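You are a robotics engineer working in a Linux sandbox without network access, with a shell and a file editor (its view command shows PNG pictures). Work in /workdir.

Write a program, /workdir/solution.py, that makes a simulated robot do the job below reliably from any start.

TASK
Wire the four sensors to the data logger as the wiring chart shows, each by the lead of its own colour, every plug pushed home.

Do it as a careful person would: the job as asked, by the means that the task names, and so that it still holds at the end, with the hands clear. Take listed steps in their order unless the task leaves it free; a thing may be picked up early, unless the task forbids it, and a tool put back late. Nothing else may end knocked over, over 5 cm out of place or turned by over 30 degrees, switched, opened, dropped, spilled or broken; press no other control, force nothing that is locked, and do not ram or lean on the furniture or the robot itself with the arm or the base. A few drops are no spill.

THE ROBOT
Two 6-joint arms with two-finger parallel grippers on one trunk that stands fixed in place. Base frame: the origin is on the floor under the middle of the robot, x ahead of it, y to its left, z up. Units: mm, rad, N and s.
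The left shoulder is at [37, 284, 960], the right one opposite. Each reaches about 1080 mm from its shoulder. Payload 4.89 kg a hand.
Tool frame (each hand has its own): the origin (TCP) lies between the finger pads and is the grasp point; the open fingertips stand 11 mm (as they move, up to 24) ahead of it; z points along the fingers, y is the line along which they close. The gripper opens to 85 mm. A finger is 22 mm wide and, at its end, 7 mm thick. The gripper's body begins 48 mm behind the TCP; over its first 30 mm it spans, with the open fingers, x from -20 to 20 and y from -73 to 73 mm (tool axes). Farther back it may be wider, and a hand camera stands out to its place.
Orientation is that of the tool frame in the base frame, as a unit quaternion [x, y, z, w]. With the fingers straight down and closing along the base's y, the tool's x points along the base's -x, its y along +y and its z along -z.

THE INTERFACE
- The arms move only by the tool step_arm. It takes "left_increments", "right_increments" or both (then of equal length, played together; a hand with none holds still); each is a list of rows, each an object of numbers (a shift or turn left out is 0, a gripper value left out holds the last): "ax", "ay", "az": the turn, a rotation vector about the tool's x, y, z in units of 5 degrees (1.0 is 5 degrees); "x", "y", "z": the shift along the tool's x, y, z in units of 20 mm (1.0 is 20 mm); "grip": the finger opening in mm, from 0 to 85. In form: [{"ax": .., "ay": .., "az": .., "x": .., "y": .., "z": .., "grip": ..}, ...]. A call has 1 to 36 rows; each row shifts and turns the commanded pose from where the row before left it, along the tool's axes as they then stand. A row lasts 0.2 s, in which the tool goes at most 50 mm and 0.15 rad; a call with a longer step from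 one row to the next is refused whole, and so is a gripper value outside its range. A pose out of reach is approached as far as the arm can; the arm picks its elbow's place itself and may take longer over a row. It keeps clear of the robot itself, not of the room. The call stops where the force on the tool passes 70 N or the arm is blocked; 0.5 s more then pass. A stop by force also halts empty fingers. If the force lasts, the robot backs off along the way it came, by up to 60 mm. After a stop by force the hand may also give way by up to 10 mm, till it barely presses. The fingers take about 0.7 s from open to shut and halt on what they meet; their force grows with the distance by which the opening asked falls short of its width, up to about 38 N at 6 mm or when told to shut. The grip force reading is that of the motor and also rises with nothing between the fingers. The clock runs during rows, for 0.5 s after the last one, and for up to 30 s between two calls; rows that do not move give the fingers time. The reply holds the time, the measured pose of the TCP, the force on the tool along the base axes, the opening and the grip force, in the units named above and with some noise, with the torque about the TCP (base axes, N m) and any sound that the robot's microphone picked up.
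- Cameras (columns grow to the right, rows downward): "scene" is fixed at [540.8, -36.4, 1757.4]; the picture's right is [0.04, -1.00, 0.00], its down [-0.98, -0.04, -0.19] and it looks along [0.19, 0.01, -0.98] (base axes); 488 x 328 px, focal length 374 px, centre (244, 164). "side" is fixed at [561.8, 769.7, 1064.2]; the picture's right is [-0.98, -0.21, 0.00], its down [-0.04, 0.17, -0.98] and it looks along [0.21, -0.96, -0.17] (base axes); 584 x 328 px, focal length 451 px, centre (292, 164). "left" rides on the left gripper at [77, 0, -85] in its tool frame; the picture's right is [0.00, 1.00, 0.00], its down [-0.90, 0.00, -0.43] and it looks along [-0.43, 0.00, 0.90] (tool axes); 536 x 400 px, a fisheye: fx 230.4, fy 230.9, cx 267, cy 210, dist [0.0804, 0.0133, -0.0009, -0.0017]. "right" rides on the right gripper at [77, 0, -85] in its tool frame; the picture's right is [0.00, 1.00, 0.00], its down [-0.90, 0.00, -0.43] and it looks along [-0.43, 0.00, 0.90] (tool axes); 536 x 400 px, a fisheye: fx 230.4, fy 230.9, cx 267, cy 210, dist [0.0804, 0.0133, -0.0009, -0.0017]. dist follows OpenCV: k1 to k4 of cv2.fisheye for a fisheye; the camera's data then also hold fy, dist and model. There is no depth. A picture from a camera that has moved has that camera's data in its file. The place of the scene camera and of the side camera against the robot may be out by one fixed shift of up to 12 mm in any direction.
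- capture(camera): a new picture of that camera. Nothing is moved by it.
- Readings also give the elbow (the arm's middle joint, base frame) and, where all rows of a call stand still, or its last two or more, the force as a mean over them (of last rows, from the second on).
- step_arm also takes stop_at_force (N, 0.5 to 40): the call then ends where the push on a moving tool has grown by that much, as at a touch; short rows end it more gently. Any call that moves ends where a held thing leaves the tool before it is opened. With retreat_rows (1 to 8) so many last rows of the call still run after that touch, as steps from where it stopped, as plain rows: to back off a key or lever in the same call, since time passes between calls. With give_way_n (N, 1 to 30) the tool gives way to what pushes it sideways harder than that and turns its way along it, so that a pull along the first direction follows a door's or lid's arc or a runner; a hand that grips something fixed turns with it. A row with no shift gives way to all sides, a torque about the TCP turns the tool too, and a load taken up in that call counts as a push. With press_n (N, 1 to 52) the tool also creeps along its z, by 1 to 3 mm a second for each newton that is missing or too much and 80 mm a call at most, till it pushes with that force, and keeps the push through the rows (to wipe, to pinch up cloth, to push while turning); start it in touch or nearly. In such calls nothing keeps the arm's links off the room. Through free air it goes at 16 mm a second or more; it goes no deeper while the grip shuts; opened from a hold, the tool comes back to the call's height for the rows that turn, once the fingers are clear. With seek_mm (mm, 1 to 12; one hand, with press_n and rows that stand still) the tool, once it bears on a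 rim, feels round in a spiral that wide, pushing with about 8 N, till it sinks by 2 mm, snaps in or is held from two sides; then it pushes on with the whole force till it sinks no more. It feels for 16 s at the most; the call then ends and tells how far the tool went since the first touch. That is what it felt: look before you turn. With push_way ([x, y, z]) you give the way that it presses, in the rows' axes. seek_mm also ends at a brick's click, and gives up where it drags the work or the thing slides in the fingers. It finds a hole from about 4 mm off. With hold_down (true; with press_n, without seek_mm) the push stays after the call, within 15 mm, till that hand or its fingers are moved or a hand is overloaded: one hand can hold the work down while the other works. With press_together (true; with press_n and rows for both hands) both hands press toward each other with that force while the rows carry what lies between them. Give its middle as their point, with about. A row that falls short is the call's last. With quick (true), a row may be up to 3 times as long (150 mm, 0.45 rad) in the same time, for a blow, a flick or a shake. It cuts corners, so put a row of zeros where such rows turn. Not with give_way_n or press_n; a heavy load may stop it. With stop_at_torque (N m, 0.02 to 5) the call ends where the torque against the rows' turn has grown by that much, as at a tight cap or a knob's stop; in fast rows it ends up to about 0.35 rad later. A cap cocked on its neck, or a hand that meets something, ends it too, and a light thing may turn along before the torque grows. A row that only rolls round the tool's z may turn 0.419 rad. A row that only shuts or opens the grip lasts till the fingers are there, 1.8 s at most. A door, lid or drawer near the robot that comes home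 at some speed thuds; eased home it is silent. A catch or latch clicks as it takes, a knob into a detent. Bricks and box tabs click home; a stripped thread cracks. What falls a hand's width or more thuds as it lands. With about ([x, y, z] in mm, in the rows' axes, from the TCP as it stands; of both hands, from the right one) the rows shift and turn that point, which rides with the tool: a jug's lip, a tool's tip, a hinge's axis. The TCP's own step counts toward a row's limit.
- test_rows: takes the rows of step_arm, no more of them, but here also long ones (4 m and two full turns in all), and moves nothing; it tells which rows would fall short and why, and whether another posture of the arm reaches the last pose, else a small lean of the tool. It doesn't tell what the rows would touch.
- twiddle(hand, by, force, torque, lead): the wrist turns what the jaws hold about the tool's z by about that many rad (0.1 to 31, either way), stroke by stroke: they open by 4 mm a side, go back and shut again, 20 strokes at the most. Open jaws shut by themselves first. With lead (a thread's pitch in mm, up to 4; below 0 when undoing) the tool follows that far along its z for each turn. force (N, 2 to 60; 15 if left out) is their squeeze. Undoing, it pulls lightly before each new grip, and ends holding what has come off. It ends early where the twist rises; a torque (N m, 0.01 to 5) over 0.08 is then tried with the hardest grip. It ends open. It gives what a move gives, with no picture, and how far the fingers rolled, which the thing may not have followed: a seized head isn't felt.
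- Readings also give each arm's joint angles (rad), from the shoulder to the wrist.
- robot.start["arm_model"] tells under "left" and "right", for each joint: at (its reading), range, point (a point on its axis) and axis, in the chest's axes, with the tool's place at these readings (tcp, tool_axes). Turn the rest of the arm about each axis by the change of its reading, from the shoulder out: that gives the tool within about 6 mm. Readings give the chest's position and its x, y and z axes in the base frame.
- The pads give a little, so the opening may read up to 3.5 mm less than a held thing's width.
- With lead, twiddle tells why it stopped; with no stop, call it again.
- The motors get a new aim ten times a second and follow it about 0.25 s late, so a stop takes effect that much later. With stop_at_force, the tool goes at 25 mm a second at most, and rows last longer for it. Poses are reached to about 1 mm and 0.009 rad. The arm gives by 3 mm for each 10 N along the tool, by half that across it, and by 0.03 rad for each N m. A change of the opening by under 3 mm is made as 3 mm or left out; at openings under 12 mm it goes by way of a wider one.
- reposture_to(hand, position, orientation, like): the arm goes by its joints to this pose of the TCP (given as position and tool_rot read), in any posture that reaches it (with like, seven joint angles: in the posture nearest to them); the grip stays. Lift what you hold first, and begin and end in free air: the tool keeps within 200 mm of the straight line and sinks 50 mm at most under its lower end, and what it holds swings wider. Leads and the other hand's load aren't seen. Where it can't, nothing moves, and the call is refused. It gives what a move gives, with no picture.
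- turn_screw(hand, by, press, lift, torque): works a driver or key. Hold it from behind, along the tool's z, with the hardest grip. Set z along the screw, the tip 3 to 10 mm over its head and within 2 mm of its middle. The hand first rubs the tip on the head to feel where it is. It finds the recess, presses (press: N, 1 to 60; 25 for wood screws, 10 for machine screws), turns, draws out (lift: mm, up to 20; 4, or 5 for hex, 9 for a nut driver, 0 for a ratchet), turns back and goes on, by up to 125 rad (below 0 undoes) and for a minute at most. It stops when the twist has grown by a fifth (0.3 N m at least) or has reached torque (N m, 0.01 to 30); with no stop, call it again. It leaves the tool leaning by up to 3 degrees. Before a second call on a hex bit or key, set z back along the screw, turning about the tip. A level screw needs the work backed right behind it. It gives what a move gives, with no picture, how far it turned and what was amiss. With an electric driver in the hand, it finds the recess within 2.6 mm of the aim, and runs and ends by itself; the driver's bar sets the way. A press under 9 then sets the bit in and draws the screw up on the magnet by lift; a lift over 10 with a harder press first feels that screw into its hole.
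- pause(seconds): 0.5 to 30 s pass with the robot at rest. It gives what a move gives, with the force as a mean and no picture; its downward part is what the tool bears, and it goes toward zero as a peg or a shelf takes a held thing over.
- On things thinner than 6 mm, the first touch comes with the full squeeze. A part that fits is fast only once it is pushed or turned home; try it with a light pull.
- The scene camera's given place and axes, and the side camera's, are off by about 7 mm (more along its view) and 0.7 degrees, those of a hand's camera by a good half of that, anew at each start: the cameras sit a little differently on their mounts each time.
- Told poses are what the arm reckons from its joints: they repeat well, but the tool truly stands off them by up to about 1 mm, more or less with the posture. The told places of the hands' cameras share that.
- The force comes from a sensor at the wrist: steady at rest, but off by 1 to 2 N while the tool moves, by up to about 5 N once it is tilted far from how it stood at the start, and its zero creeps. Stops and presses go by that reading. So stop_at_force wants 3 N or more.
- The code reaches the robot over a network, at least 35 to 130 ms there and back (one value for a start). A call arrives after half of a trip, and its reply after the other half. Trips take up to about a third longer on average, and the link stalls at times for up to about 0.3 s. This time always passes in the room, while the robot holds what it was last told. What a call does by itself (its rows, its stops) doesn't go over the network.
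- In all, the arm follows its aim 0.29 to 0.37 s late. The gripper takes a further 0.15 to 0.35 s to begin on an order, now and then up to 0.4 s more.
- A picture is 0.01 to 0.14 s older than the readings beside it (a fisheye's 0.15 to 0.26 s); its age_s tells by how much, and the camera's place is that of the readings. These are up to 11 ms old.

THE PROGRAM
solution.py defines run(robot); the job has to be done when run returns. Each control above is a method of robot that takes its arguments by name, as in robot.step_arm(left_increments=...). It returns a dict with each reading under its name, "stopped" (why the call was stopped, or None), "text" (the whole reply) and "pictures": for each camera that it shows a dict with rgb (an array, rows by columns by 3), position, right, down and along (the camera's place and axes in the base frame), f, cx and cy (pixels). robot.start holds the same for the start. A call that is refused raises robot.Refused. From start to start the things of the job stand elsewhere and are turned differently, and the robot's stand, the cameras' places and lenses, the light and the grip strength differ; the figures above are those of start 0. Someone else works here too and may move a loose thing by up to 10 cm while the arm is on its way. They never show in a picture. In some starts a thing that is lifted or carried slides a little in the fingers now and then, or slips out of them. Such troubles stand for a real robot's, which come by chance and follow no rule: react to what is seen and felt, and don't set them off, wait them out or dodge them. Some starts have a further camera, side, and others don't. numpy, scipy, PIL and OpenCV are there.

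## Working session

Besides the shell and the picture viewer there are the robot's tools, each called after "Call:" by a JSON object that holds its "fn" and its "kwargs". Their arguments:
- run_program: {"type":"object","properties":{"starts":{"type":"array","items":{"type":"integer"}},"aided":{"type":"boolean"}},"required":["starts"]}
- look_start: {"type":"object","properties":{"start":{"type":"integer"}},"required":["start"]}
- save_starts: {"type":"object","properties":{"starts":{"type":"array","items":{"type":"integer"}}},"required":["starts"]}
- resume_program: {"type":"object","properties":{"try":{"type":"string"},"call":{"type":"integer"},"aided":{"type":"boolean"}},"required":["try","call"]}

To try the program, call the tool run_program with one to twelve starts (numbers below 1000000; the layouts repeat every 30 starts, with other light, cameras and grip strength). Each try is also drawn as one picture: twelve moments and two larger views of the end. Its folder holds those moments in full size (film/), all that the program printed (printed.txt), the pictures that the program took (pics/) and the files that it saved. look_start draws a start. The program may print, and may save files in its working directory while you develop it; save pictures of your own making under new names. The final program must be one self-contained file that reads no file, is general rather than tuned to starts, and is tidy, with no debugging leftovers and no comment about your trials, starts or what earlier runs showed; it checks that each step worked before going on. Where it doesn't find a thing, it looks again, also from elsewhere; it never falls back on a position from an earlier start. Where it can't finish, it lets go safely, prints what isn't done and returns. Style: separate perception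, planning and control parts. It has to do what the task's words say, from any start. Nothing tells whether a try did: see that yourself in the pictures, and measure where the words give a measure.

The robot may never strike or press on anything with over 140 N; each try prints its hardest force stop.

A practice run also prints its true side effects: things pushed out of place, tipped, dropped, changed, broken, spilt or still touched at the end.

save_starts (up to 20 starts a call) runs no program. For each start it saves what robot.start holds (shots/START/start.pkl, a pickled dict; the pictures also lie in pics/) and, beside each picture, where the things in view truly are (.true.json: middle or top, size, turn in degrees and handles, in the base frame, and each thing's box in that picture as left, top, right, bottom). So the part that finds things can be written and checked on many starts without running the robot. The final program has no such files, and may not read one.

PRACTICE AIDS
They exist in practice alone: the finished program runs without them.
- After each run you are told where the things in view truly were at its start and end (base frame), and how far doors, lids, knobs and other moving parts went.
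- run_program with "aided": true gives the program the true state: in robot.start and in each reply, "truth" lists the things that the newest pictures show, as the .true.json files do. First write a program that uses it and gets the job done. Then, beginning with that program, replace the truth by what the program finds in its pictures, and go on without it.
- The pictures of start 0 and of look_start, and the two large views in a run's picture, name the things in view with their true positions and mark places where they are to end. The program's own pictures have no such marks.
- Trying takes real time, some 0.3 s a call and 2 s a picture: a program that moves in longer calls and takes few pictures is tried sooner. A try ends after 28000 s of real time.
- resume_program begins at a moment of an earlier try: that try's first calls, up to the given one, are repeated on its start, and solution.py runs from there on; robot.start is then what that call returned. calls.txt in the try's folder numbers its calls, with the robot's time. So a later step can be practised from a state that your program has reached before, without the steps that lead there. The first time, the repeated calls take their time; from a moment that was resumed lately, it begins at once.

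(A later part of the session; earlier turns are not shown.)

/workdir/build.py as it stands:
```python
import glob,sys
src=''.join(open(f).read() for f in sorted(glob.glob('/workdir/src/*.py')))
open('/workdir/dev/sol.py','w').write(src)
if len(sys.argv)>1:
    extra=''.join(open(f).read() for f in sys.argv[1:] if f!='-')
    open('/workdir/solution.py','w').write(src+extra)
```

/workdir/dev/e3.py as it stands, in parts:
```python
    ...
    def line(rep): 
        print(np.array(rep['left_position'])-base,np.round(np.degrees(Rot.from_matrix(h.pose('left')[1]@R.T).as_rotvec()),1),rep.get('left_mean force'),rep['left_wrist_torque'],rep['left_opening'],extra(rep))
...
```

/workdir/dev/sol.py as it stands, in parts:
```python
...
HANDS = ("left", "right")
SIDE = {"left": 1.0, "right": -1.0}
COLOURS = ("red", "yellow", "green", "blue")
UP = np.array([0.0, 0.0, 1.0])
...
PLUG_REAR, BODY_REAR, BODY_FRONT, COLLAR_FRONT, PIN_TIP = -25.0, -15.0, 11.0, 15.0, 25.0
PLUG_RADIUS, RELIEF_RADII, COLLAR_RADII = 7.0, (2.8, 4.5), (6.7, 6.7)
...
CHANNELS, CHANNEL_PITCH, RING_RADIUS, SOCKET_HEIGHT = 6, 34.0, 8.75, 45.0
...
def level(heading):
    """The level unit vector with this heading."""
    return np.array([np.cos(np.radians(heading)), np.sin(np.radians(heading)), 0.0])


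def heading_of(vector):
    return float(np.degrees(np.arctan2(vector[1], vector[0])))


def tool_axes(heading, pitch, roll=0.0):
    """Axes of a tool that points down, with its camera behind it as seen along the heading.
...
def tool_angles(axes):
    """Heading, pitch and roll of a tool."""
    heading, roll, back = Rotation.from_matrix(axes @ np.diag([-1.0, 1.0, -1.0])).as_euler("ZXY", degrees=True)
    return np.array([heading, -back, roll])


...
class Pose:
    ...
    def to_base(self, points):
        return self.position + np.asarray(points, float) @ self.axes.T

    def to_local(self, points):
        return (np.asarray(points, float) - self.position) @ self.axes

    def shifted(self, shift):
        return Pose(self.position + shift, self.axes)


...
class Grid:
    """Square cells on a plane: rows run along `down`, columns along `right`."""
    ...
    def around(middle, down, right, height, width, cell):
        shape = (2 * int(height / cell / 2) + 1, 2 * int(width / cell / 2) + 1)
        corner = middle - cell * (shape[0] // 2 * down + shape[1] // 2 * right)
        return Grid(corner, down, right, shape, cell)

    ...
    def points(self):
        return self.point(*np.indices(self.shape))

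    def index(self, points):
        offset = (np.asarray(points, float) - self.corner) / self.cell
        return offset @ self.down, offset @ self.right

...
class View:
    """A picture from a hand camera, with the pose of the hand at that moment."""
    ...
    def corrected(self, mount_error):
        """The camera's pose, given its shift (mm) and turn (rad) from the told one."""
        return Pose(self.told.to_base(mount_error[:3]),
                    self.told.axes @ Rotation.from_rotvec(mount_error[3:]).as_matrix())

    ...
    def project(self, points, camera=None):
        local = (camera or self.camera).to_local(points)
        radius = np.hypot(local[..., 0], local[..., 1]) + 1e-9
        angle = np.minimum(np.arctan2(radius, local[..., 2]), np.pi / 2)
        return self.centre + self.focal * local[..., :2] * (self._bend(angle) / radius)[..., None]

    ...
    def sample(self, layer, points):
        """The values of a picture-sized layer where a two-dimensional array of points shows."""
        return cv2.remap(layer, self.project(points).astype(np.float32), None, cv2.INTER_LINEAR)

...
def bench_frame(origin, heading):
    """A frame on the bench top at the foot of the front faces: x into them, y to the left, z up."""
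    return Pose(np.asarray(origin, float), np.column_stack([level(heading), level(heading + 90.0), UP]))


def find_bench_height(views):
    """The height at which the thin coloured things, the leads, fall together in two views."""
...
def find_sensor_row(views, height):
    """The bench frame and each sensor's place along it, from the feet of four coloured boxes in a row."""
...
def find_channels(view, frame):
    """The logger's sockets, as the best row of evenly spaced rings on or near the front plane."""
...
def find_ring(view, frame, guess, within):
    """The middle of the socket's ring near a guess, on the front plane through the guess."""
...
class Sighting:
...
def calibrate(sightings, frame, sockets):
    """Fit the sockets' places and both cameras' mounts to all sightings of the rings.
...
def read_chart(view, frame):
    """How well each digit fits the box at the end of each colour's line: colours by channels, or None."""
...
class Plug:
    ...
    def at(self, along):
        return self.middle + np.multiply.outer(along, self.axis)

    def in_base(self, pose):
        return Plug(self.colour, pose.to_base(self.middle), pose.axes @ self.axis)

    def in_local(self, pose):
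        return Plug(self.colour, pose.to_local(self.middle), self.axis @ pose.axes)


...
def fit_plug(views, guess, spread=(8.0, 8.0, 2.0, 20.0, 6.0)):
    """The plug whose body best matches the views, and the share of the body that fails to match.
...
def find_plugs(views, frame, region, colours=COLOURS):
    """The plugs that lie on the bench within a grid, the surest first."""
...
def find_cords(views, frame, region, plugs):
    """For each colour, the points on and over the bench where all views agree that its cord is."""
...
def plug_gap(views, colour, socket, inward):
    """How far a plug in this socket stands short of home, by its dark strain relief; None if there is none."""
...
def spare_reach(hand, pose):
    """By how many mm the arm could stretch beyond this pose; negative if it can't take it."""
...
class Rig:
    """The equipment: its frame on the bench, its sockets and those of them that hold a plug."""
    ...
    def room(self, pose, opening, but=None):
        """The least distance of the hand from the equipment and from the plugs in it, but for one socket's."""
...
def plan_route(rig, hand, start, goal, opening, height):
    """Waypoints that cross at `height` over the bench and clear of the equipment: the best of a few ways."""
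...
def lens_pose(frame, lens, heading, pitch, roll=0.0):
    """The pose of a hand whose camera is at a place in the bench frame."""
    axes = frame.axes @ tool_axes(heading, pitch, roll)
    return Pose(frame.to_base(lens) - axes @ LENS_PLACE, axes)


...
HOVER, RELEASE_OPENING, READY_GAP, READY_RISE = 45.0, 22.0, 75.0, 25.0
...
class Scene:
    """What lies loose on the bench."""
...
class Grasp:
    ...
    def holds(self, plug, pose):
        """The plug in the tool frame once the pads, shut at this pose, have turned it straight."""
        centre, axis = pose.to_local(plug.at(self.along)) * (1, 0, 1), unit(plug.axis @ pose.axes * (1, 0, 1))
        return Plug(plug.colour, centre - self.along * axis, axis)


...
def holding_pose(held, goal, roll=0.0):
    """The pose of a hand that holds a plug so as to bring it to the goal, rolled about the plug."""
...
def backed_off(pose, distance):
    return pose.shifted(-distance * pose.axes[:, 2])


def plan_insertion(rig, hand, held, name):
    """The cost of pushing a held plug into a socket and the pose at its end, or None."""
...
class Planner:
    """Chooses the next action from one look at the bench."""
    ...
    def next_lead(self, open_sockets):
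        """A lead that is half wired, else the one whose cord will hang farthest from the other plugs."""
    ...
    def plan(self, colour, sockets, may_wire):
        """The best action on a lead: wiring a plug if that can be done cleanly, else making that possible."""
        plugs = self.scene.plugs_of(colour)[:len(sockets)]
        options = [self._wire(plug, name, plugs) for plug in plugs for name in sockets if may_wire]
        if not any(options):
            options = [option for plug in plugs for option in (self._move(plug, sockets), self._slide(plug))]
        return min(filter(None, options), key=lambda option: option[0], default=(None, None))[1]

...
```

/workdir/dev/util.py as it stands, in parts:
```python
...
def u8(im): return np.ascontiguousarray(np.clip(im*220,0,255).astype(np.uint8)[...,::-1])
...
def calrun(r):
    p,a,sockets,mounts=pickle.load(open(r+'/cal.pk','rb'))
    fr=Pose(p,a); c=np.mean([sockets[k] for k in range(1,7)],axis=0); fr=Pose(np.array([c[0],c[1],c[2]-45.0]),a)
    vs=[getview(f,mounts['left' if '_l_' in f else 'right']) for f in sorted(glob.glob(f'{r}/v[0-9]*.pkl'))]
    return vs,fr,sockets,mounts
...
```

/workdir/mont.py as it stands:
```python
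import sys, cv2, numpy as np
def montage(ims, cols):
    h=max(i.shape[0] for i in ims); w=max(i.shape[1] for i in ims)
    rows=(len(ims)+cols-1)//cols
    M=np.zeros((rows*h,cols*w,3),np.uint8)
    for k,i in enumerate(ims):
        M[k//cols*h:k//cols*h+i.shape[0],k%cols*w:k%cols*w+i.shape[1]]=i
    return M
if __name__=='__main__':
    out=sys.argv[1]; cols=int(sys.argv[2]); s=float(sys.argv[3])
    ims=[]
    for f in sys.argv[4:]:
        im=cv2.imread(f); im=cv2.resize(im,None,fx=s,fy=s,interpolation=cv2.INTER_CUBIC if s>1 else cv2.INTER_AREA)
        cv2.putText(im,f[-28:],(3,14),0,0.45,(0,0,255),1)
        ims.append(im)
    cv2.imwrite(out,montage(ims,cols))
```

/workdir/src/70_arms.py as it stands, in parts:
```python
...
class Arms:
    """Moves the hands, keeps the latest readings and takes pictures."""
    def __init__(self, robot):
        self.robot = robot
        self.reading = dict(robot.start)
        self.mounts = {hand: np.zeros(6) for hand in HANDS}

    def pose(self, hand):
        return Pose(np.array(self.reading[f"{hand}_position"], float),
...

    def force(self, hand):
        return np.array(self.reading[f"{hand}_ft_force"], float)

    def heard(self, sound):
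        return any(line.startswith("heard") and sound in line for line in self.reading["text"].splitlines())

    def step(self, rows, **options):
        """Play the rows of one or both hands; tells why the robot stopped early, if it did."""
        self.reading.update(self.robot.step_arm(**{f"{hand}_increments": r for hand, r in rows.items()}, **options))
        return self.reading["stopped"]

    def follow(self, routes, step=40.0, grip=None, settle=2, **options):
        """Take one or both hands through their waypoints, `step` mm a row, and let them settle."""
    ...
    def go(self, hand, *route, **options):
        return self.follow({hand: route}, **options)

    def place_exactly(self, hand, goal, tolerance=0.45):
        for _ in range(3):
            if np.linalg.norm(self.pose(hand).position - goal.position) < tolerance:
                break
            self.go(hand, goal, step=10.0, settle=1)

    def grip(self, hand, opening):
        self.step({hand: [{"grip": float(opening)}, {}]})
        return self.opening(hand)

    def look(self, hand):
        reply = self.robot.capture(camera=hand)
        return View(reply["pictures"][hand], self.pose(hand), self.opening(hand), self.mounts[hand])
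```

```bash
cd /workdir && python3 - <<'E'
s=open('src/70_arms.py').read()
s=s.replace('''        self.mounts = {hand: np.zeros(6) for hand in HANDS}
''','''        self.mounts = {hand: np.zeros(6) for hand in HANDS}
        self.sounds = []
''')
a=s.index("    def force(self, hand):"); b=s.index("    def step(self")
s=s[:a]+'''    def heard(self, sound):
        return any(sound in line for line in self.sounds)

'''+s[b:]
s=s.replace('''**options))
        return self.reading["stopped"]''','''**options))
        self.sounds += [line for line in self.reading["text"].splitlines() if line.startswith("heard")]
        return self.reading["stopped"]''')
open('src/70_arms.py','w').write(s)
E
cat > src/75_inspect.py <<'E'


# =============================================================================
# Control: getting to know the equipment
# =============================================================================

# Views are (place of the lens in the bench frame, heading, pitch, roll) for the left hand; the right mirrors them.
SOCKET_VIEWS = (((-195, 40, 120), 0, 45, 0), ((-155, 60, 150), 0, 14, 0), ((-165, 0, 105), 35, 40, 0),
                ((-175, 130, 120), 0, 35, -25), ((-180, 200, 85), 0, 47, 0), ((-160, 250, 105), -38, 38, 0))
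CHART_VIEWS = (((-110, 10, 175), 0, 72, 0), ((-60, 60, 215), -8, 66, 0), ((-60, -30, 215), 8, 66, 0))
FIRST_LOOKS = ((620.0, 150.0, 960.0), (660.0, 190.0, 1000.0), (580.0, 120.0, 990.0))


class Trouble(Exception):
    """A step did not work out."""


def other_hand(hand):
    return HANDS[1 - HANDS.index(hand)]


def view_pose(frame, hand, view, shift=(0.0, 0.0, 0.0)):
    lens, heading, pitch, roll = view
    side = SIDE[hand]
    return lens_pose(frame, np.add(lens, shift) * (1, side, 1), side * heading, pitch, side * roll)


def parked(frame, hand):
    return Pose(np.array([520.0, SIDE[hand] * 380.0, frame.position[2] + 280.0]), tool_axes(0.0, 20.0))


def must(stopped):
    if stopped:
        raise Trouble(f"a move was stopped ({stopped})")


def find_equipment(arms):
    """The bench frame and the sensors' places along it, to about a centimetre."""
    for x, y, z in FIRST_LOOKS:
        must(arms.follow({hand: [Pose(np.array([x, SIDE[hand] * y, z]), tool_axes(0.0, 30.0))] for hand in HANDS}))
        views = [arms.look(hand) for hand in HANDS]
        height = find_bench_height(views)
        row = height and find_sensor_row(views, height)
        if row:
            return row
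    raise Trouble("the sensors were not found")


def look_in_turn(arms, frame, views, shift=(0.0, 0.0, 0.0)):
    """Each hand takes these views while the other keeps out of the way."""
    taken = []
    for hand in HANDS:
        must(arms.go(other_hand(hand), parked(frame, other_hand(hand))))
        for view in views:
            must(arms.go(hand, view_pose(frame, hand, view, shift)))
            taken.append((hand, arms.look(hand)))
    return taken


def measure_sockets(arms, frame, places):
    """The rig with all its sockets; this also calibrates the hand cameras."""
    taken = []
    for shift in ((0.0, 0.0, 0.0), (-15.0, 20.0, 10.0), (-10.0, -20.0, 20.0)):
        taken += look_in_turn(arms, frame, SOCKET_VIEWS, shift)
        channels = next((found for _, view in taken if (found := find_channels(view, frame)) is not None), None)
        if channels is None:
            continue
        depth, _, height = frame.to_local(channels.mean(axis=0))
        sockets = dict(enumerate(channels, 1))
        sockets.update({colour: frame.to_base([depth, place, height]) for colour, place in places.items()})
        for within in (14.0, 8.0, 4.0):
            sightings = [Sighting(hand, view, name, view.project(ring)) for hand, view in taken for name in sockets
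                         if (ring := find_ring(view, frame, sockets[name], within)) is not None]
            heading, sockets, mounts, misfit = calibrate(sightings, frame, sockets)
            for hand, view in taken:
                view.camera = view.corrected(mounts[hand])
        if misfit < 0.35 and all(sum(s.socket == name for s in sightings) >= 2 for name in sockets):
            arms.mounts = mounts
            middle = np.mean([sockets[channel] for channel in range(1, CHANNELS + 1)], axis=0)
            return Rig(bench_frame(middle - SOCKET_HEIGHT * UP, heading), sockets, {})
    raise Trouble("the sockets were not found")


def read_wiring(arms, frame):
    """The channel of each colour, read from the chart until the readings leave no doubt."""
    evidence = np.zeros((len(COLOURS), CHANNELS))
    for view in CHART_VIEWS:
        for _, picture in look_in_turn(arms, frame, [view]):
            fits = read_chart(picture, frame)
            if fits is not None and fits.max(axis=1).min() > 0.8:
                evidence -= np.log(1.0 - fits ** 2)
        channels, ranked = evidence.argmax(axis=1) + 1, np.sort(evidence, axis=1)
        if (ranked[:, -1] - ranked[:, -2]).min() > 1.0 and len(set(channels)) == len(COLOURS):
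            return dict(zip(COLOURS, map(int, channels)))
    raise Trouble("the wiring chart could not be read")
E
cat > src/80_worker.py <<'E'


# =============================================================================
# Control: handling the plugs
# =============================================================================

BENCH_VIEWS = (((-215, 115, 220), 0, 14, 0), ((-135, 215, 200), -50, 15, 0))
TRAVEL_OPENING, CAGE_OPENING, CROSSING_HEIGHT = 38.0, 16.0, 105.0
TOUCH_FORCE, SNAG_FORCE, PUSH_FORCES = 4.0, 8.0, (22.0, 36.0, 50.0)


class Worker:
    """Carries out actions with one hand while the other is parked."""

    def __init__(self, arms, rig):
        self.arms, self.rig = arms, rig
        self.bench = rig.frame.position[2]

    def travel(self, hand, goal, step=35.0, **options):
        opening = max(self.arms.opening(hand), options.get("grip", 0.0))
        route = plan_route(self.rig, hand, self.arms.pose(hand), goal, opening, CROSSING_HEIGHT)
        must(self.arms.go(hand, *route, step=step, **options))

    def look_over(self, views):
        """Pictures of the bench by both hands; the hand that is nearer the middle moves first."""
        for hand in sorted(HANDS, key=lambda hand: SIDE[hand] * self.rig.frame.to_local(self.arms.pose(hand).position)[1]):
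            self.travel(hand, view_pose(self.rig.frame, hand, views[0]), grip=TRAVEL_OPENING)
        pictures = [self.arms.look(hand) for hand in HANDS]
        for view in views[1:]:
            must(self.arms.follow({hand: [view_pose(self.rig.frame, hand, view)] for hand in HANDS}))
            pictures += [self.arms.look(hand) for hand in HANDS]
        return pictures

    def perform(self, action):
        hand = action.grasp.hand
        self.travel(other_hand(hand), parked(self.rig.frame, other_hand(hand)))
        try:
            {"wire": self.wire, "move": self.move, "slide": self.slide}[action.kind](hand, action)
        finally:
            self.withdraw(hand)

    def withdraw(self, hand):
        """Let go, and draw the fingers back if they are down among the plugs."""
        if self.arms.opening(hand) < RELEASE_OPENING - 4.0:
            self.arms.grip(hand, RELEASE_OPENING)
        pose = self.arms.pose(hand)
        if pose.position[2] < self.bench + 80.0:
            self.arms.go(hand, backed_off(pose, HOVER), step=15.0)

    def touch_down(self, hand, pose):
        """Lower the hand until it touches; tells how far above the pose that was."""
        if not self.arms.go(hand, pose.shifted(5.0 * UP), step=5.0, settle=1, stop_at_force=TOUCH_FORCE):
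            self.arms.go(hand, pose.shifted(-5.0 * UP), step=1.2, settle=0, stop_at_force=TOUCH_FORCE)
        touched = self.arms.pose(hand)
        self.arms.go(hand, touched.shifted(0.9 * UP), settle=1)
        return touched.position[2] - pose.position[2]

    def close_in(self, hand, plug, grasp):
        """Look at the plug from close by and set the open fingers round it.

        Returns the plug as it lies now and how far above the bench the fingers came to rest.
        """
        self.travel(hand, backed_off(grasp.pose(plug, self.bench), HOVER), grip=grasp.opening)
        seen, mismatch = fit_plug([self.arms.look(hand)], plug, spread=(5.0, 5.0, 0.1, 12.0, 0.3))
        if mismatch > 0.35 or np.linalg.norm(seen.middle - plug.middle) > 7.0:
            raise Trouble("the plug is not where it was")
        pose = grasp.pose(seen, self.bench)
        self.arms.go(hand, backed_off(pose, 25.0), step=12.0, settle=1)
        return seen, self.touch_down(hand, pose)

    def pick(self, hand, plug, grasp, firmly):
        """Take a plug; returns it as it lay and as it sits in the hand. To be firm, the pads must hold it alone."""
        plug, raised = self.close_in(hand, plug, grasp)
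        if raised > (2.6 if firmly else 7.0):
            raise Trouble("the fingers came down on something")
        felt = replace(plug, middle=plug.middle + min(raised, 1.5) * UP)
        width = self.arms.grip(hand, 0.0)
        if not (10.5 < width < 15.0 if firmly else width > 1.0):
            raise Trouble("the fingers did not close on the plug")
        return plug, grasp.holds(felt, self.arms.pose(hand))

    def carry(self, hand, goal):
        """Bring the held plug to a pose of the hand, stopping if its cord catches."""
        width = self.arms.opening(hand)
        self.travel(hand, goal, step=20.0, stop_at_force=SNAG_FORCE)
        if self.arms.opening(hand) < 0.5 * width:
            raise Trouble("the plug slipped out")

    def lay_down(self, hand, held, spot):
        pose = holding_pose(held, spot)
        self.carry(hand, pose.shifted(20.0 * UP))
        self.touch_down(hand, pose)

    def see_in_hand(self, hand, held):
        """The plug as it now sits in the hand."""
        pose = self.arms.pose(hand)
        seen, mismatch = fit_plug([self.arms.look(hand)], held.in_base(pose), spread=(3.0, 0.3, 0.15, 1.0, 0.6))
        seen = seen.in_local(pose)
        if mismatch > 0.25 or np.linalg.norm(seen.middle - held.middle) > 3.0:
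            raise Trouble("the plug has slid in the fingers")
        return seen

    def insertion_pose(self, hand, held, name):
        found = plan_insertion(self.rig, hand, held, name)
        if found is None:
            raise Trouble("the socket can't be reached with this hold")
        return found[1]

    def push_home(self, hand, pose):
        """Push the plug in until it clicks, harder if need be; `pose` is where the hand should then be."""
        inward = self.rig.inward
        self.arms.sounds.clear()
        self.arms.go(hand, pose.shifted(1.0 * inward), step=2.0, settle=0, stop_at_force=5.0)
        for force in PUSH_FORCES:
            now = self.arms.pose(hand)
            seek = {"seek_mm": 4.0} if (pose.position - now.position) @ inward > 5.0 else {}
            self.arms.step({hand: [{}] * 5}, press_n=force, push_way=list(inward @ now.axes), **seek)
            if self.arms.heard("snap"):
                return
        self.arms.go(hand, self.arms.pose(hand).shifted(-25.0 * inward), step=5.0)
        raise Trouble("the plug did not click home")

    def wire(self, hand, action):
        name, inward = action.target, self.rig.inward
        plug, held = self.pick(hand, action.plug, action.grasp, firmly=True)
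        try:
            self.carry(hand, self.insertion_pose(hand, held, name).shifted(READY_RISE * UP - READY_GAP * inward))
            pose = self.insertion_pose(hand, self.see_in_hand(hand, held), name)
            before = pose.shifted((COLLAR_FRONT - PIN_TIP - 6.0) * inward)
            must(self.arms.go(hand, before.shifted(-10.0 * inward), before, step=5.0, stop_at_force=SNAG_FORCE))
            self.arms.place_exactly(hand, before)
            self.push_home(hand, pose)
        except Trouble:
            if self.arms.opening(hand) > 5.0:
                self.lay_down(hand, held, plug)
            raise
        self.rig.filled[name] = plug.colour

    def move(self, hand, action):
        plug, held = self.pick(hand, action.plug, action.grasp, firmly=False)
        try:
            self.lay_down(hand, held, action.target)
        except Trouble:
            if self.arms.opening(hand) > 1.0:
                self.lay_down(hand, held, plug)
            raise

    def slide(self, hand, action):
        plug, _ = self.close_in(hand, action.plug, action.grasp)
        self.arms.grip(hand, CAGE_OPENING)
        self.arms.go(hand, self.arms.pose(hand).shifted(-6.0 * UP), step=1.2, settle=0, stop_at_force=TOUCH_FORCE)
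        start = self.arms.pose(hand).shifted(0.7 * UP)
        self.arms.go(hand, start, start.shifted(action.target.middle - action.plug.middle), step=5.0,
                     stop_at_force=SNAG_FORCE)
        self.arms.go(hand, self.arms.pose(hand).shifted(3.0 * UP), grip=30.0, settle=4)
E
cat > src/90_job.py <<'E'


# =============================================================================
# The job
# =============================================================================

MOST_ACTIONS = 45


def survey(worker):
    """Look over the bench; sockets whose plug has gone count as open again."""
    rig, frame = worker.rig, worker.rig.frame
    views = worker.look_over(BENCH_VIEWS)
    bench = Grid.around(frame.to_base([-150.0, 0.0, 0.0]), -frame.axes[:, 0], -frame.axes[:, 1], 320, 860, 1.0)
    plugs = [settled(plug, frame) for plug in find_plugs(views, frame, bench)]
    coarse = Grid.around(frame.to_base([-130.0, 0.0, 0.0]), -frame.axes[:, 0], -frame.axes[:, 1], 260, 800, 2.0)
    for name, colour in list(rig.filled.items()):
        if plug_gap(views, colour, rig.sockets[name], rig.inward) is None:
            del rig.filled[name]
    return Scene(plugs, find_cords(views, frame, coarse, plugs))


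def settled(plug, frame):
    """The plug laid flat on the bench, unless it clearly rests on something."""
    height = frame.to_local(plug.middle)[2] - PLUG_RADIUS
    if height > 2.0:
        return plug
    return Plug(plug.colour, plug.middle - height * UP, level(heading_of(plug.axis)))


def wire_all(worker, wiring):
    rig, random = worker.rig, np.random.default_rng(0)
    failures = dict.fromkeys(COLOURS, 0)
    for _ in range(MOST_ACTIONS):
        scene = survey(worker)
        open_sockets = {colour: names for colour in COLOURS
                        if (names := [name for name in (wiring[colour], colour) if name not in rig.filled])}
        if not open_sockets:
            return
        doubt = 0.3 * max(failures.values())
        planner = Planner(rig, scene, lambda: doubt * random.random())
        actions = (planner.plan(colour, open_sockets[colour], may_wire=failures[colour] % 3 != 2)
                   for colour in planner.next_lead(open_sockets))
        action = next(filter(None, actions), None)
        if action is None:
            raise Trouble("no way was found to take the remaining plugs")
        try:
            worker.perform(action)
            failures[action.plug.colour] = 0
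        except Trouble as trouble:
            failures[action.plug.colour] += 1
            print(f"{action.plug.colour} lead: {trouble}; looking again")


def run(robot):
    arms = Arms(robot)
    frame, places = find_equipment(arms)
    rig = measure_sockets(arms, frame, places)
    wiring = read_wiring(arms, rig.frame)
    worker = Worker(arms, rig)
    wire_all(worker, wiring)
    print("filled", rig.filled)
E
cat > dev/log.py <<'E'


# ---- development logging (not part of the final program)
import pickle, time, inspect, sys
np.set_printoptions(precision=1,suppress=True,linewidth=200)
_N=[0]; _A=[None]; _LOG=open('log.txt','w')
def log(*a):
    print(f"[{_A[0].reading['t']:6.1f} v{_N[0]}]" if _A[0] else '',*a,file=_LOG,flush=True)
def _look(self,hand):
    _A[0]=self
    reply=self.robot.capture(camera=hand)
    pic=dict(reply["pictures"][hand]); rgb=pic.pop('rgb')
    _N[0]+=1
    tag=inspect.stack()[1].function
    if tag.startswith('<'): tag=inspect.stack()[2].function
    pickle.dump(dict(pic=pic,png=cv2.imencode('.png',rgb)[1],hand=hand,pos=self.pose(hand).position,axes=self.pose(hand).axes,opening=self.opening(hand),mount=self.mounts[hand],truth=reply.get('truth'),t=self.reading['t']),open(f'v{_N[0]:03d}_{hand[0]}_{tag}.pkl','wb'))
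    self.truth=reply.get('truth')
    for l in reply['text'].splitlines():
        if l.startswith('heard'): log('   capture',l)
    return View(reply["pictures"][hand], self.pose(hand), self.opening(hand), self.mounts[hand])
Arms.look=_look
_step=Arms.step; _C=[0]
def _step2(self,rows,**o):
    _A[0]=self; r=_step(self,rows,**o); _C[0]+=1
    extra=[l for l in self.reading['text'].splitlines() if not l.startswith(('left_','right_','chest','t:'))]
    who=[f.function for f in inspect.stack()[1:6] if f.function not in('follow','go','_step2','w')][:2]
    if (r or extra or 'press_n' in o) and not (who[0]=='touch_down' and 'heard' not in str(extra)):
        h=list(rows)[0]
        log('    step',who,{k:v for k,v in o.items() if k!='push_way'},self.pose(h).position,tool_angles(self.pose(h).axes),'F',self.reading[h+'_ft_force'],'o',self.opening(h),' / '.join(extra)[:260])
    return r
Arms.step=_step2
def _pl(p): return f"{p.colour[0]}{_RIG[0].frame.to_local(p.middle)} h{heading_of(p.axis):.0f}"+(f" t{np.degrees(np.arcsin(p.axis[2])):.0f}" if abs(p.axis[2])>0.01 else '')
_RIG=[None]
def wrapf(owner,name,before=None,after=None):
    get=(lambda: owner[name]) if isinstance(owner,dict) else (lambda: getattr(owner,name))
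    f=get()
    def w(*a,**k):
        if before: before(*a,**k)
        t=time.process_time()
        try: r=f(*a,**k)
        except Trouble as e:
            if name=='perform': log('  TROUBLE',e)
            raise
        if after: after(r,time.process_time()-t,*a,**k)
        return r
    if isinstance(owner,dict): owner[name]=w
    else: setattr(owner,name,w)
G=globals()
def _rig(r,t,arms,*a):
    _RIG[0]=r; pickle.dump((r.frame.position,r.frame.axes,r.sockets,arms.mounts),open('cal.pk','wb')); log('rig',r.frame.position,round(heading_of(r.inward),2))
wrapf(G,'measure_sockets',after=_rig)
wrapf(G,'read_wiring',after=lambda r,t,*a: log('wiring',r))
def _sv(r,t,w,*a,**k):
    log(f'scene ({t:.0f}s) calls {_C[0]+_N[0]}',' '.join(map(_pl,r.plugs)),'filled',list(w.rig.filled))
    pickle.dump(dict(plugs=[(p.colour,p.middle,p.axis) for p in r.plugs],cords=r.cords,filled=dict(w.rig.filled)),open(f's{_N[0]:03d}.pk','wb'))
wrapf(G,'survey',after=_sv)
_GAPS=[]
wrapf(G,'plug_gap',after=lambda r,t,v,c,s,i: (r is None or not abs(r)<=1.0) and log('  gap',c,_RIG[0].frame.to_local(s)[1].round(),r))
wrapf(Worker,'perform',before=lambda s,a: log('ACTION',a.kind,_pl(a.plug),tuple(vars(a.grasp).values()),_pl(a.target) if isinstance(a.target,Plug) else a.target))
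wrapf(Worker,'close_in',after=lambda r,t,s,h,p,g: log('  close_in shift',r[0].middle-p.middle,f'raised {r[1]:.1f}'))
wrapf(Worker,'pick',after=lambda r,t,s,h,*a,**k: log('  picked',s.arms.opening(h),r[1].middle,r[1].axis*57.3))
def _fit(r,t,views,g,**k):
    who=inspect.stack()[2].function
    if who=='see_in_hand':
        T=views[0].tool; tr=[T.to_local(x['centre']) for x in (_A[0].truth or []) if x['name']==g.colour+' plug']
        log('  in hand',g.in_local(T).middle,'->',r[0].in_local(T).middle,f'mis {r[1]:.2f}','truth',min(tr,key=np.linalg.norm) if tr else None)
    elif who=='close_in' and r[1]>0.2: log(f'  hover mis {r[1]:.2f}')
wrapf(G,'fit_plug',after=_fit)
wrapf(Worker,'push_home',before=lambda s,h,p: log('  push to',p.position,tool_angles(p.axes)))
E
python3 build.py dev/log.py && cat > /tmp/t1.py <<'E'
import sys; sys.path.insert(0,'/workdir/dev')
from util import *
for r in sorted(glob.glob('runs/007_*')):
    vs,fr,so,mo=calrun(r); rig=Rig(fr,so,{})
    if r.endswith(('147','146')):
      for h in HANDS:
        P=[view_pose(fr,h,v) for v in SOCKET_VIEWS+CHART_VIEWS+BENCH_VIEWS]
        print(h,[(round(rig.room(p,85)),round(spare_reach(h,p))) for p in P])
    bench = Grid.around(fr.to_base([-150.0, 0.0, 0.0]), -fr.axes[:, 0], -fr.axes[:, 1], 320, 860, 1.0)
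    t0=time.time(); V=vs[16:18]+[vs[3],vs[10]]; plugs=[settled(p,fr) for p in find_plugs(V,fr,bench)]
    coarse = Grid.around(fr.to_base([-130.0, 0.0, 0.0]), -fr.axes[:, 0], -fr.axes[:, 1], 260, 800, 2.0)
    t1=time.time(); sc=Scene(plugs,find_cords(V,fr,coarse,plugs)); t2=time.time()
    pl=Planner(rig,sc,lambda:0); W=dict(red=4,yellow=1,green=3,blue=6); op={c:[W[c],c] for c in COLOURS}
    print(r,len(plugs),pl.next_lead(op),f'{t1-t0:.1f} {t2-t1:.1f}')
    for c in COLOURS:
        t=time.time(); a=pl.plan(c,op[c],True); b=pl.plan(c,[c],True)
        print('  ',c,[(x.kind,fr.to_local(x.plug.middle).round().tolist()[:2],tuple(vars(x.grasp).values()),x.target if x.kind=='wire' else (fr.to_local(x.target.middle).round().tolist()[:2],round(heading_of(x.target.axis)))) if x else None for x in (a,b)],f'{time.time()-t:.1f}')
E
python3 /tmp/t1.py
```

```text
runs/007_start130 9 ['red', 'green', 'yellow', 'blue'] 8.4 0.5
   red [('wire', [-148.0, -17.0], ('right', 20.0, 0.0, 0.0, 27.0, 0.0), 4), ('wire', [-148.0, -17.0], ('left', 20.0, 0.0, 0.0, 27.0, 0.0), 'red')] 0.4
   yellow [('move', [-64.0, 102.0], ('left', 20.0, 0.0, 0.0, 27.0, 0.0), ([-100.0, 120.0], -90)), ('move', [-64.0, 102.0], ('left', 20.0, 0.0, 0.0, 27.0, 0.0), ([-100.0, 120.0], -90))] 3.7
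   green [('wire', [-59.0, -126.0], ('right', 20.0, -6.0, -24.0, 31.0, 0.0), 'green'), ('move', [-96.0, -147.0], ('left', 30.0, 9.0, 180.0, 27.0, 0.0), ([-100.0, -30.0], 90))] 1.1
   blue [('wire', [-185.0, 89.0], ('left', 20.0, 0.0, 0.0, 27.0, 0.0), 6), ('move', [-143.0, 91.0], ('right', 30.0, 0.0, 204.0, 31.0, 0.0), ([-125.0, 30.0], -60))] 0.7
runs/007_start132 8 ['yellow', 'red', 'green', 'blue'] 8.0 0.5
   red [('wire', [-189.0, -112.0], ('left', 20.0, 0.0, 0.0, 27.0, 0.0), 4), ('wire', [-189.0, -112.0], ('left', 20.0, 0.0, 0.0, 27.0, 0.0), 'red')] 0.3
   yellow [('move', [-103.0, 17.0], ('right', 30.0, 0.0, 192.0, 25.0, 0.0), ([-125.0, -30.0], -60)), ('move', [-103.0, 17.0], ('right', 30.0, 0.0, 192.0, 25.0, 0.0), ([-125.0, -30.0], -60))] 1.3
   green [('move', [-80.0, -100.0], ('right', 20.0, 0.0, 168.0, 25.0, -37.0), ([-100.0, -60.0], 60)), ('move', [-80.0, -100.0], ('right', 20.0, 0.0, 168.0, 25.0, -37.0), ([-100.0, -60.0], 60))] 1.7
   blue [('wire', [-199.0, 65.0], ('left', 20.0, 0.0, 0.0, 27.0, 0.0), 6), ('wire', [-199.0, 65.0], ('right', 20.0, 0.0, 0.0, 27.0, 0.0), 'blue')] 0.4
runs/007_start136 8 ['yellow', 'red', 'green', 'blue'] 10.5 0.5
   red [('wire', [-151.0, -152.0], ('left', 20.0, 0.0, 0.0, 27.0, 0.0), 4), ('wire', [-185.0, -78.0], ('left', 20.0, 0.0, 0.0, 27.0, 0.0), 'red')] 0.3
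   yellow [('move', [-79.0, 96.0], ('left', 20.0, 0.0, 180.0, 27.0, -37.0), ([-175.0, 90.0], -90)), ('move', [-79.0, 96.0], ('left', 20.0, 0.0, 180.0, 27.0, -37.0), ([-175.0, 90.0], -90))] 1.8
   green [('move', [-95.0, -108.0], ('left', 20.0, 0.0, 180.0, 27.0, 0.0), ([-125.0, -60.0], 90)), ('move', [-95.0, -108.0], ('left', 20.0, 0.0, 180.0, 27.0, 0.0), ([-125.0, -60.0], 90))] 1.2
   blue [('move', [-132.0, 20.0], ('right', 30.0, 0.0, 180.0, 27.0, 0.0), ([-125.0, -30.0], -60)), ('move', [-132.0, 20.0], ('right', 30.0, 0.0, 180.0, 27.0, 0.0), ([-125.0, -30.0], -60))] 1.2
runs/007_start138 8 ['yellow', 'red', 'green', 'blue'] 7.4 0.5
   red [('move', [-84.0, -144.0], ('right', 20.0, 0.0, 0.0, 27.0, 0.0), ([-125.0, -210.0], 90)), ('move', [-84.0, -144.0], ('right', 20.0, 0.0, 0.0, 27.0, 0.0), ([-125.0, -210.0], 90))] 2.5
   yellow [('move', [-76.0, 43.0], ('right', 20.0, 0.0, 180.0, 20.0, -37.0), ([-75.0, -0.0], -90)), ('move', [-76.0, 43.0], ('right', 20.0, 0.0, 180.0, 20.0, -37.0), ([-75.0, -0.0], -90))] 2.5
   green [('wire', [-159.0, 17.0], ('right', 35.0, 0.0, 0.0, 27.0, 0.0), 3), ('move', [-118.0, 27.0], ('left', 30.0, 0.0, 180.0, 27.0, 0.0), ([-150.0, 240.0], 60))] 0.5
   blue [('wire', [-173.0, 141.0], ('left', 35.0, 0.0, 0.0, 27.0, 0.0), 6), ('move', [-153.0, 116.0], ('right', 30.0, 0.0, 180.0, 27.0, 0.0), ([-175.0, -60.0], -90))] 0.6
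left [(30, 155), (30, 80), (30, 91), (30, 212), (30, 240), (30, 239), (30, 82), (30, 81), (30, 10), (30, 149), (26, 136)]
right [(30, 295), (30, 198), (30, 235), (30, 305), (30, 331), (30, 306), (30, 227), (30, 201), (30, 154), (30, 258), (26, 216)]
runs/007_start146 8 ['yellow', 'red', 'green', 'blue'] 6.4 0.5
   red [('wire', [-180.0, -78.0], ('right', 20.0, 0.0, 0.0, 27.0, 0.0), 4), ('move', [-138.0, -73.0], ('right', 20.0, 0.0, 180.0, 27.0, 0.0), ([-100.0, -60.0], 60))] 0.7
   yellow [('move', [-104.0, 20.0], ('right', 30.0, 0.0, 192.0, 25.0, 0.0), ([-100.0, -30.0], -90)), ('move', [-104.0, 20.0], ('right', 30.0, 0.0, 192.0, 25.0, 0.0), ([-100.0, -30.0], -90))] 1.8
   green [('move', [-73.0, -117.0], ('left', 30.0, 0.0, 168.0, 25.0, 0.0), ([-100.0, -60.0], 90)), ('move', [-73.0, -117.0], ('left', 30.0, 0.0, 168.0, 25.0, 0.0), ([-100.0, -60.0], 90))] 2.5
   blue [('wire', [-209.0, 17.0], ('right', 20.0, 0.0, 0.0, 27.0, 0.0), 6), ('wire', [-167.0, 19.0], ('right', 35.0, 0.0, 0.0, 27.0, 0.0), 'blue')] 0.3
left [(30, 148), (30, 66), (30, 85), (30, 192), (30, 220), (30, 212), (30, 76), (30, 68), (30, 3), (30, 135), (26, 114)]
right [(30, 227), (30, 133), (30, 167), (30, 243), (30, 270), (30, 249), (30, 159), (30, 135), (30, 86), (30, 196), (26, 158)]
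runs/007_start147 8 ['yellow', 'red', 'blue', 'green'] 6.9 0.4
   red [('wire', [-194.0, -63.0], ('right', 20.0, 0.0, 0.0, 27.0, 0.0), 4), ('wire', [-154.0, -75.0], ('left', 30.0, 0.0, -24.0, 31.0, 0.0), 'red')] 0.3
   yellow [('move', [-57.0, 159.0], ('left', 30.0, 0.0, 0.0, 27.0, -37.0), ([-125.0, -0.0], -90)), ('move', [-57.0, 159.0], ('left', 30.0, 0.0, 0.0, 27.0, -37.0), ([-125.0, -0.0], -90))] 3.1
   green [('move', [-91.0, -106.0], ('right', 20.0, 0.0, 168.0, 25.0, -37.0), ([-100.0, -60.0], 60)), ('move', [-91.0, -106.0], ('right', 20.0, 0.0, 168.0, 25.0, -37.0), ([-100.0, -60.0], 60))] 1.3
   blue [('move', [-82.0, 16.0], ('right', 30.0, 0.0, 168.0, 25.0, 0.0), ([-125.0, 30.0], -60)), ('move', [-82.0, 16.0], ('right', 30.0, 0.0, 168.0, 25.0, 0.0), ([-125.0, 30.0], -60))] 1.3
```

```bash
cd /workdir && cat >> dev/util.py <<'E'
BGR=dict(red=(0,0,255),yellow=(0,220,255),green=(0,200,0),blue=(255,120,0))
def topmap(fr,view,plugs,cords,s=1.3,W=760):
    g=Grid.around(fr.to_base([-120,0,4]),-fr.axes[:,0],-fr.axes[:,1],300,W,1/s)
    P=g.points()
    if isinstance(view,list):
        d=np.array([np.linalg.norm(P-v.camera.position,axis=2)+1e4*(v.sample(v.clear,P)<0.9) for v in view]).argmin(axis=0)
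        im=u8(np.choose(d[...,None],[v.sample(v.image,P) for v in view]))
    else: im=u8(view.sample(view.image,P))
    im2=np.full_like(im,60)
    if cords:
        allp=[(p,c) for c,pts in cords.items() for p in pts]; allp.sort(key=lambda x:x[0][2])
        for p,c in allp:
            r,k=g.index(p); h=(p[2]-fr.position[2])/50
            cv2.circle(im2,(int(k),int(r)),1,tuple(int(x*(1-h)+255*h) for x in BGR[c]),-1)
    for p in plugs:
        for I in (im,im2):
            a,b=[tuple(int(x) for x in g.index(p.at(t))[::-1]) for t in (-25,25)]
            cv2.arrowedLine(I,a,b,(255,0,255),1,tipLength=0.2)
    return im,im2
E
cat > /tmp/t1.py <<'E'
import sys; sys.path.insert(0,'/workdir/dev')
from util import *
ims=[]
for r in ['runs/007_start130','runs/007_start132','runs/007_start147']:
    vs,fr,so,mo=calrun(r); rig=Rig(fr,so,{})
    bench = Grid.around(fr.to_base([-150.0, 0.0, 0.0]), -fr.axes[:, 0], -fr.axes[:, 1], 320, 860, 1.0)
    t0=time.time(); V=vs[16:18]+[vs[3],vs[10]]; plugs=[settled(p,fr) for p in find_plugs(V,fr,bench)]
    coarse = Grid.around(fr.to_base([-130.0, 0.0, 0.0]), -fr.axes[:, 0], -fr.axes[:, 1], 260, 800, 2.0)
    ims+=topmap(fr,V,plugs,find_cords(V,fr,coarse,plugs),1.05)
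cv2.imwrite('v/a.png',montage(ims,2))
E
python3 /tmp/t1.py
```

```text
(no output)
```

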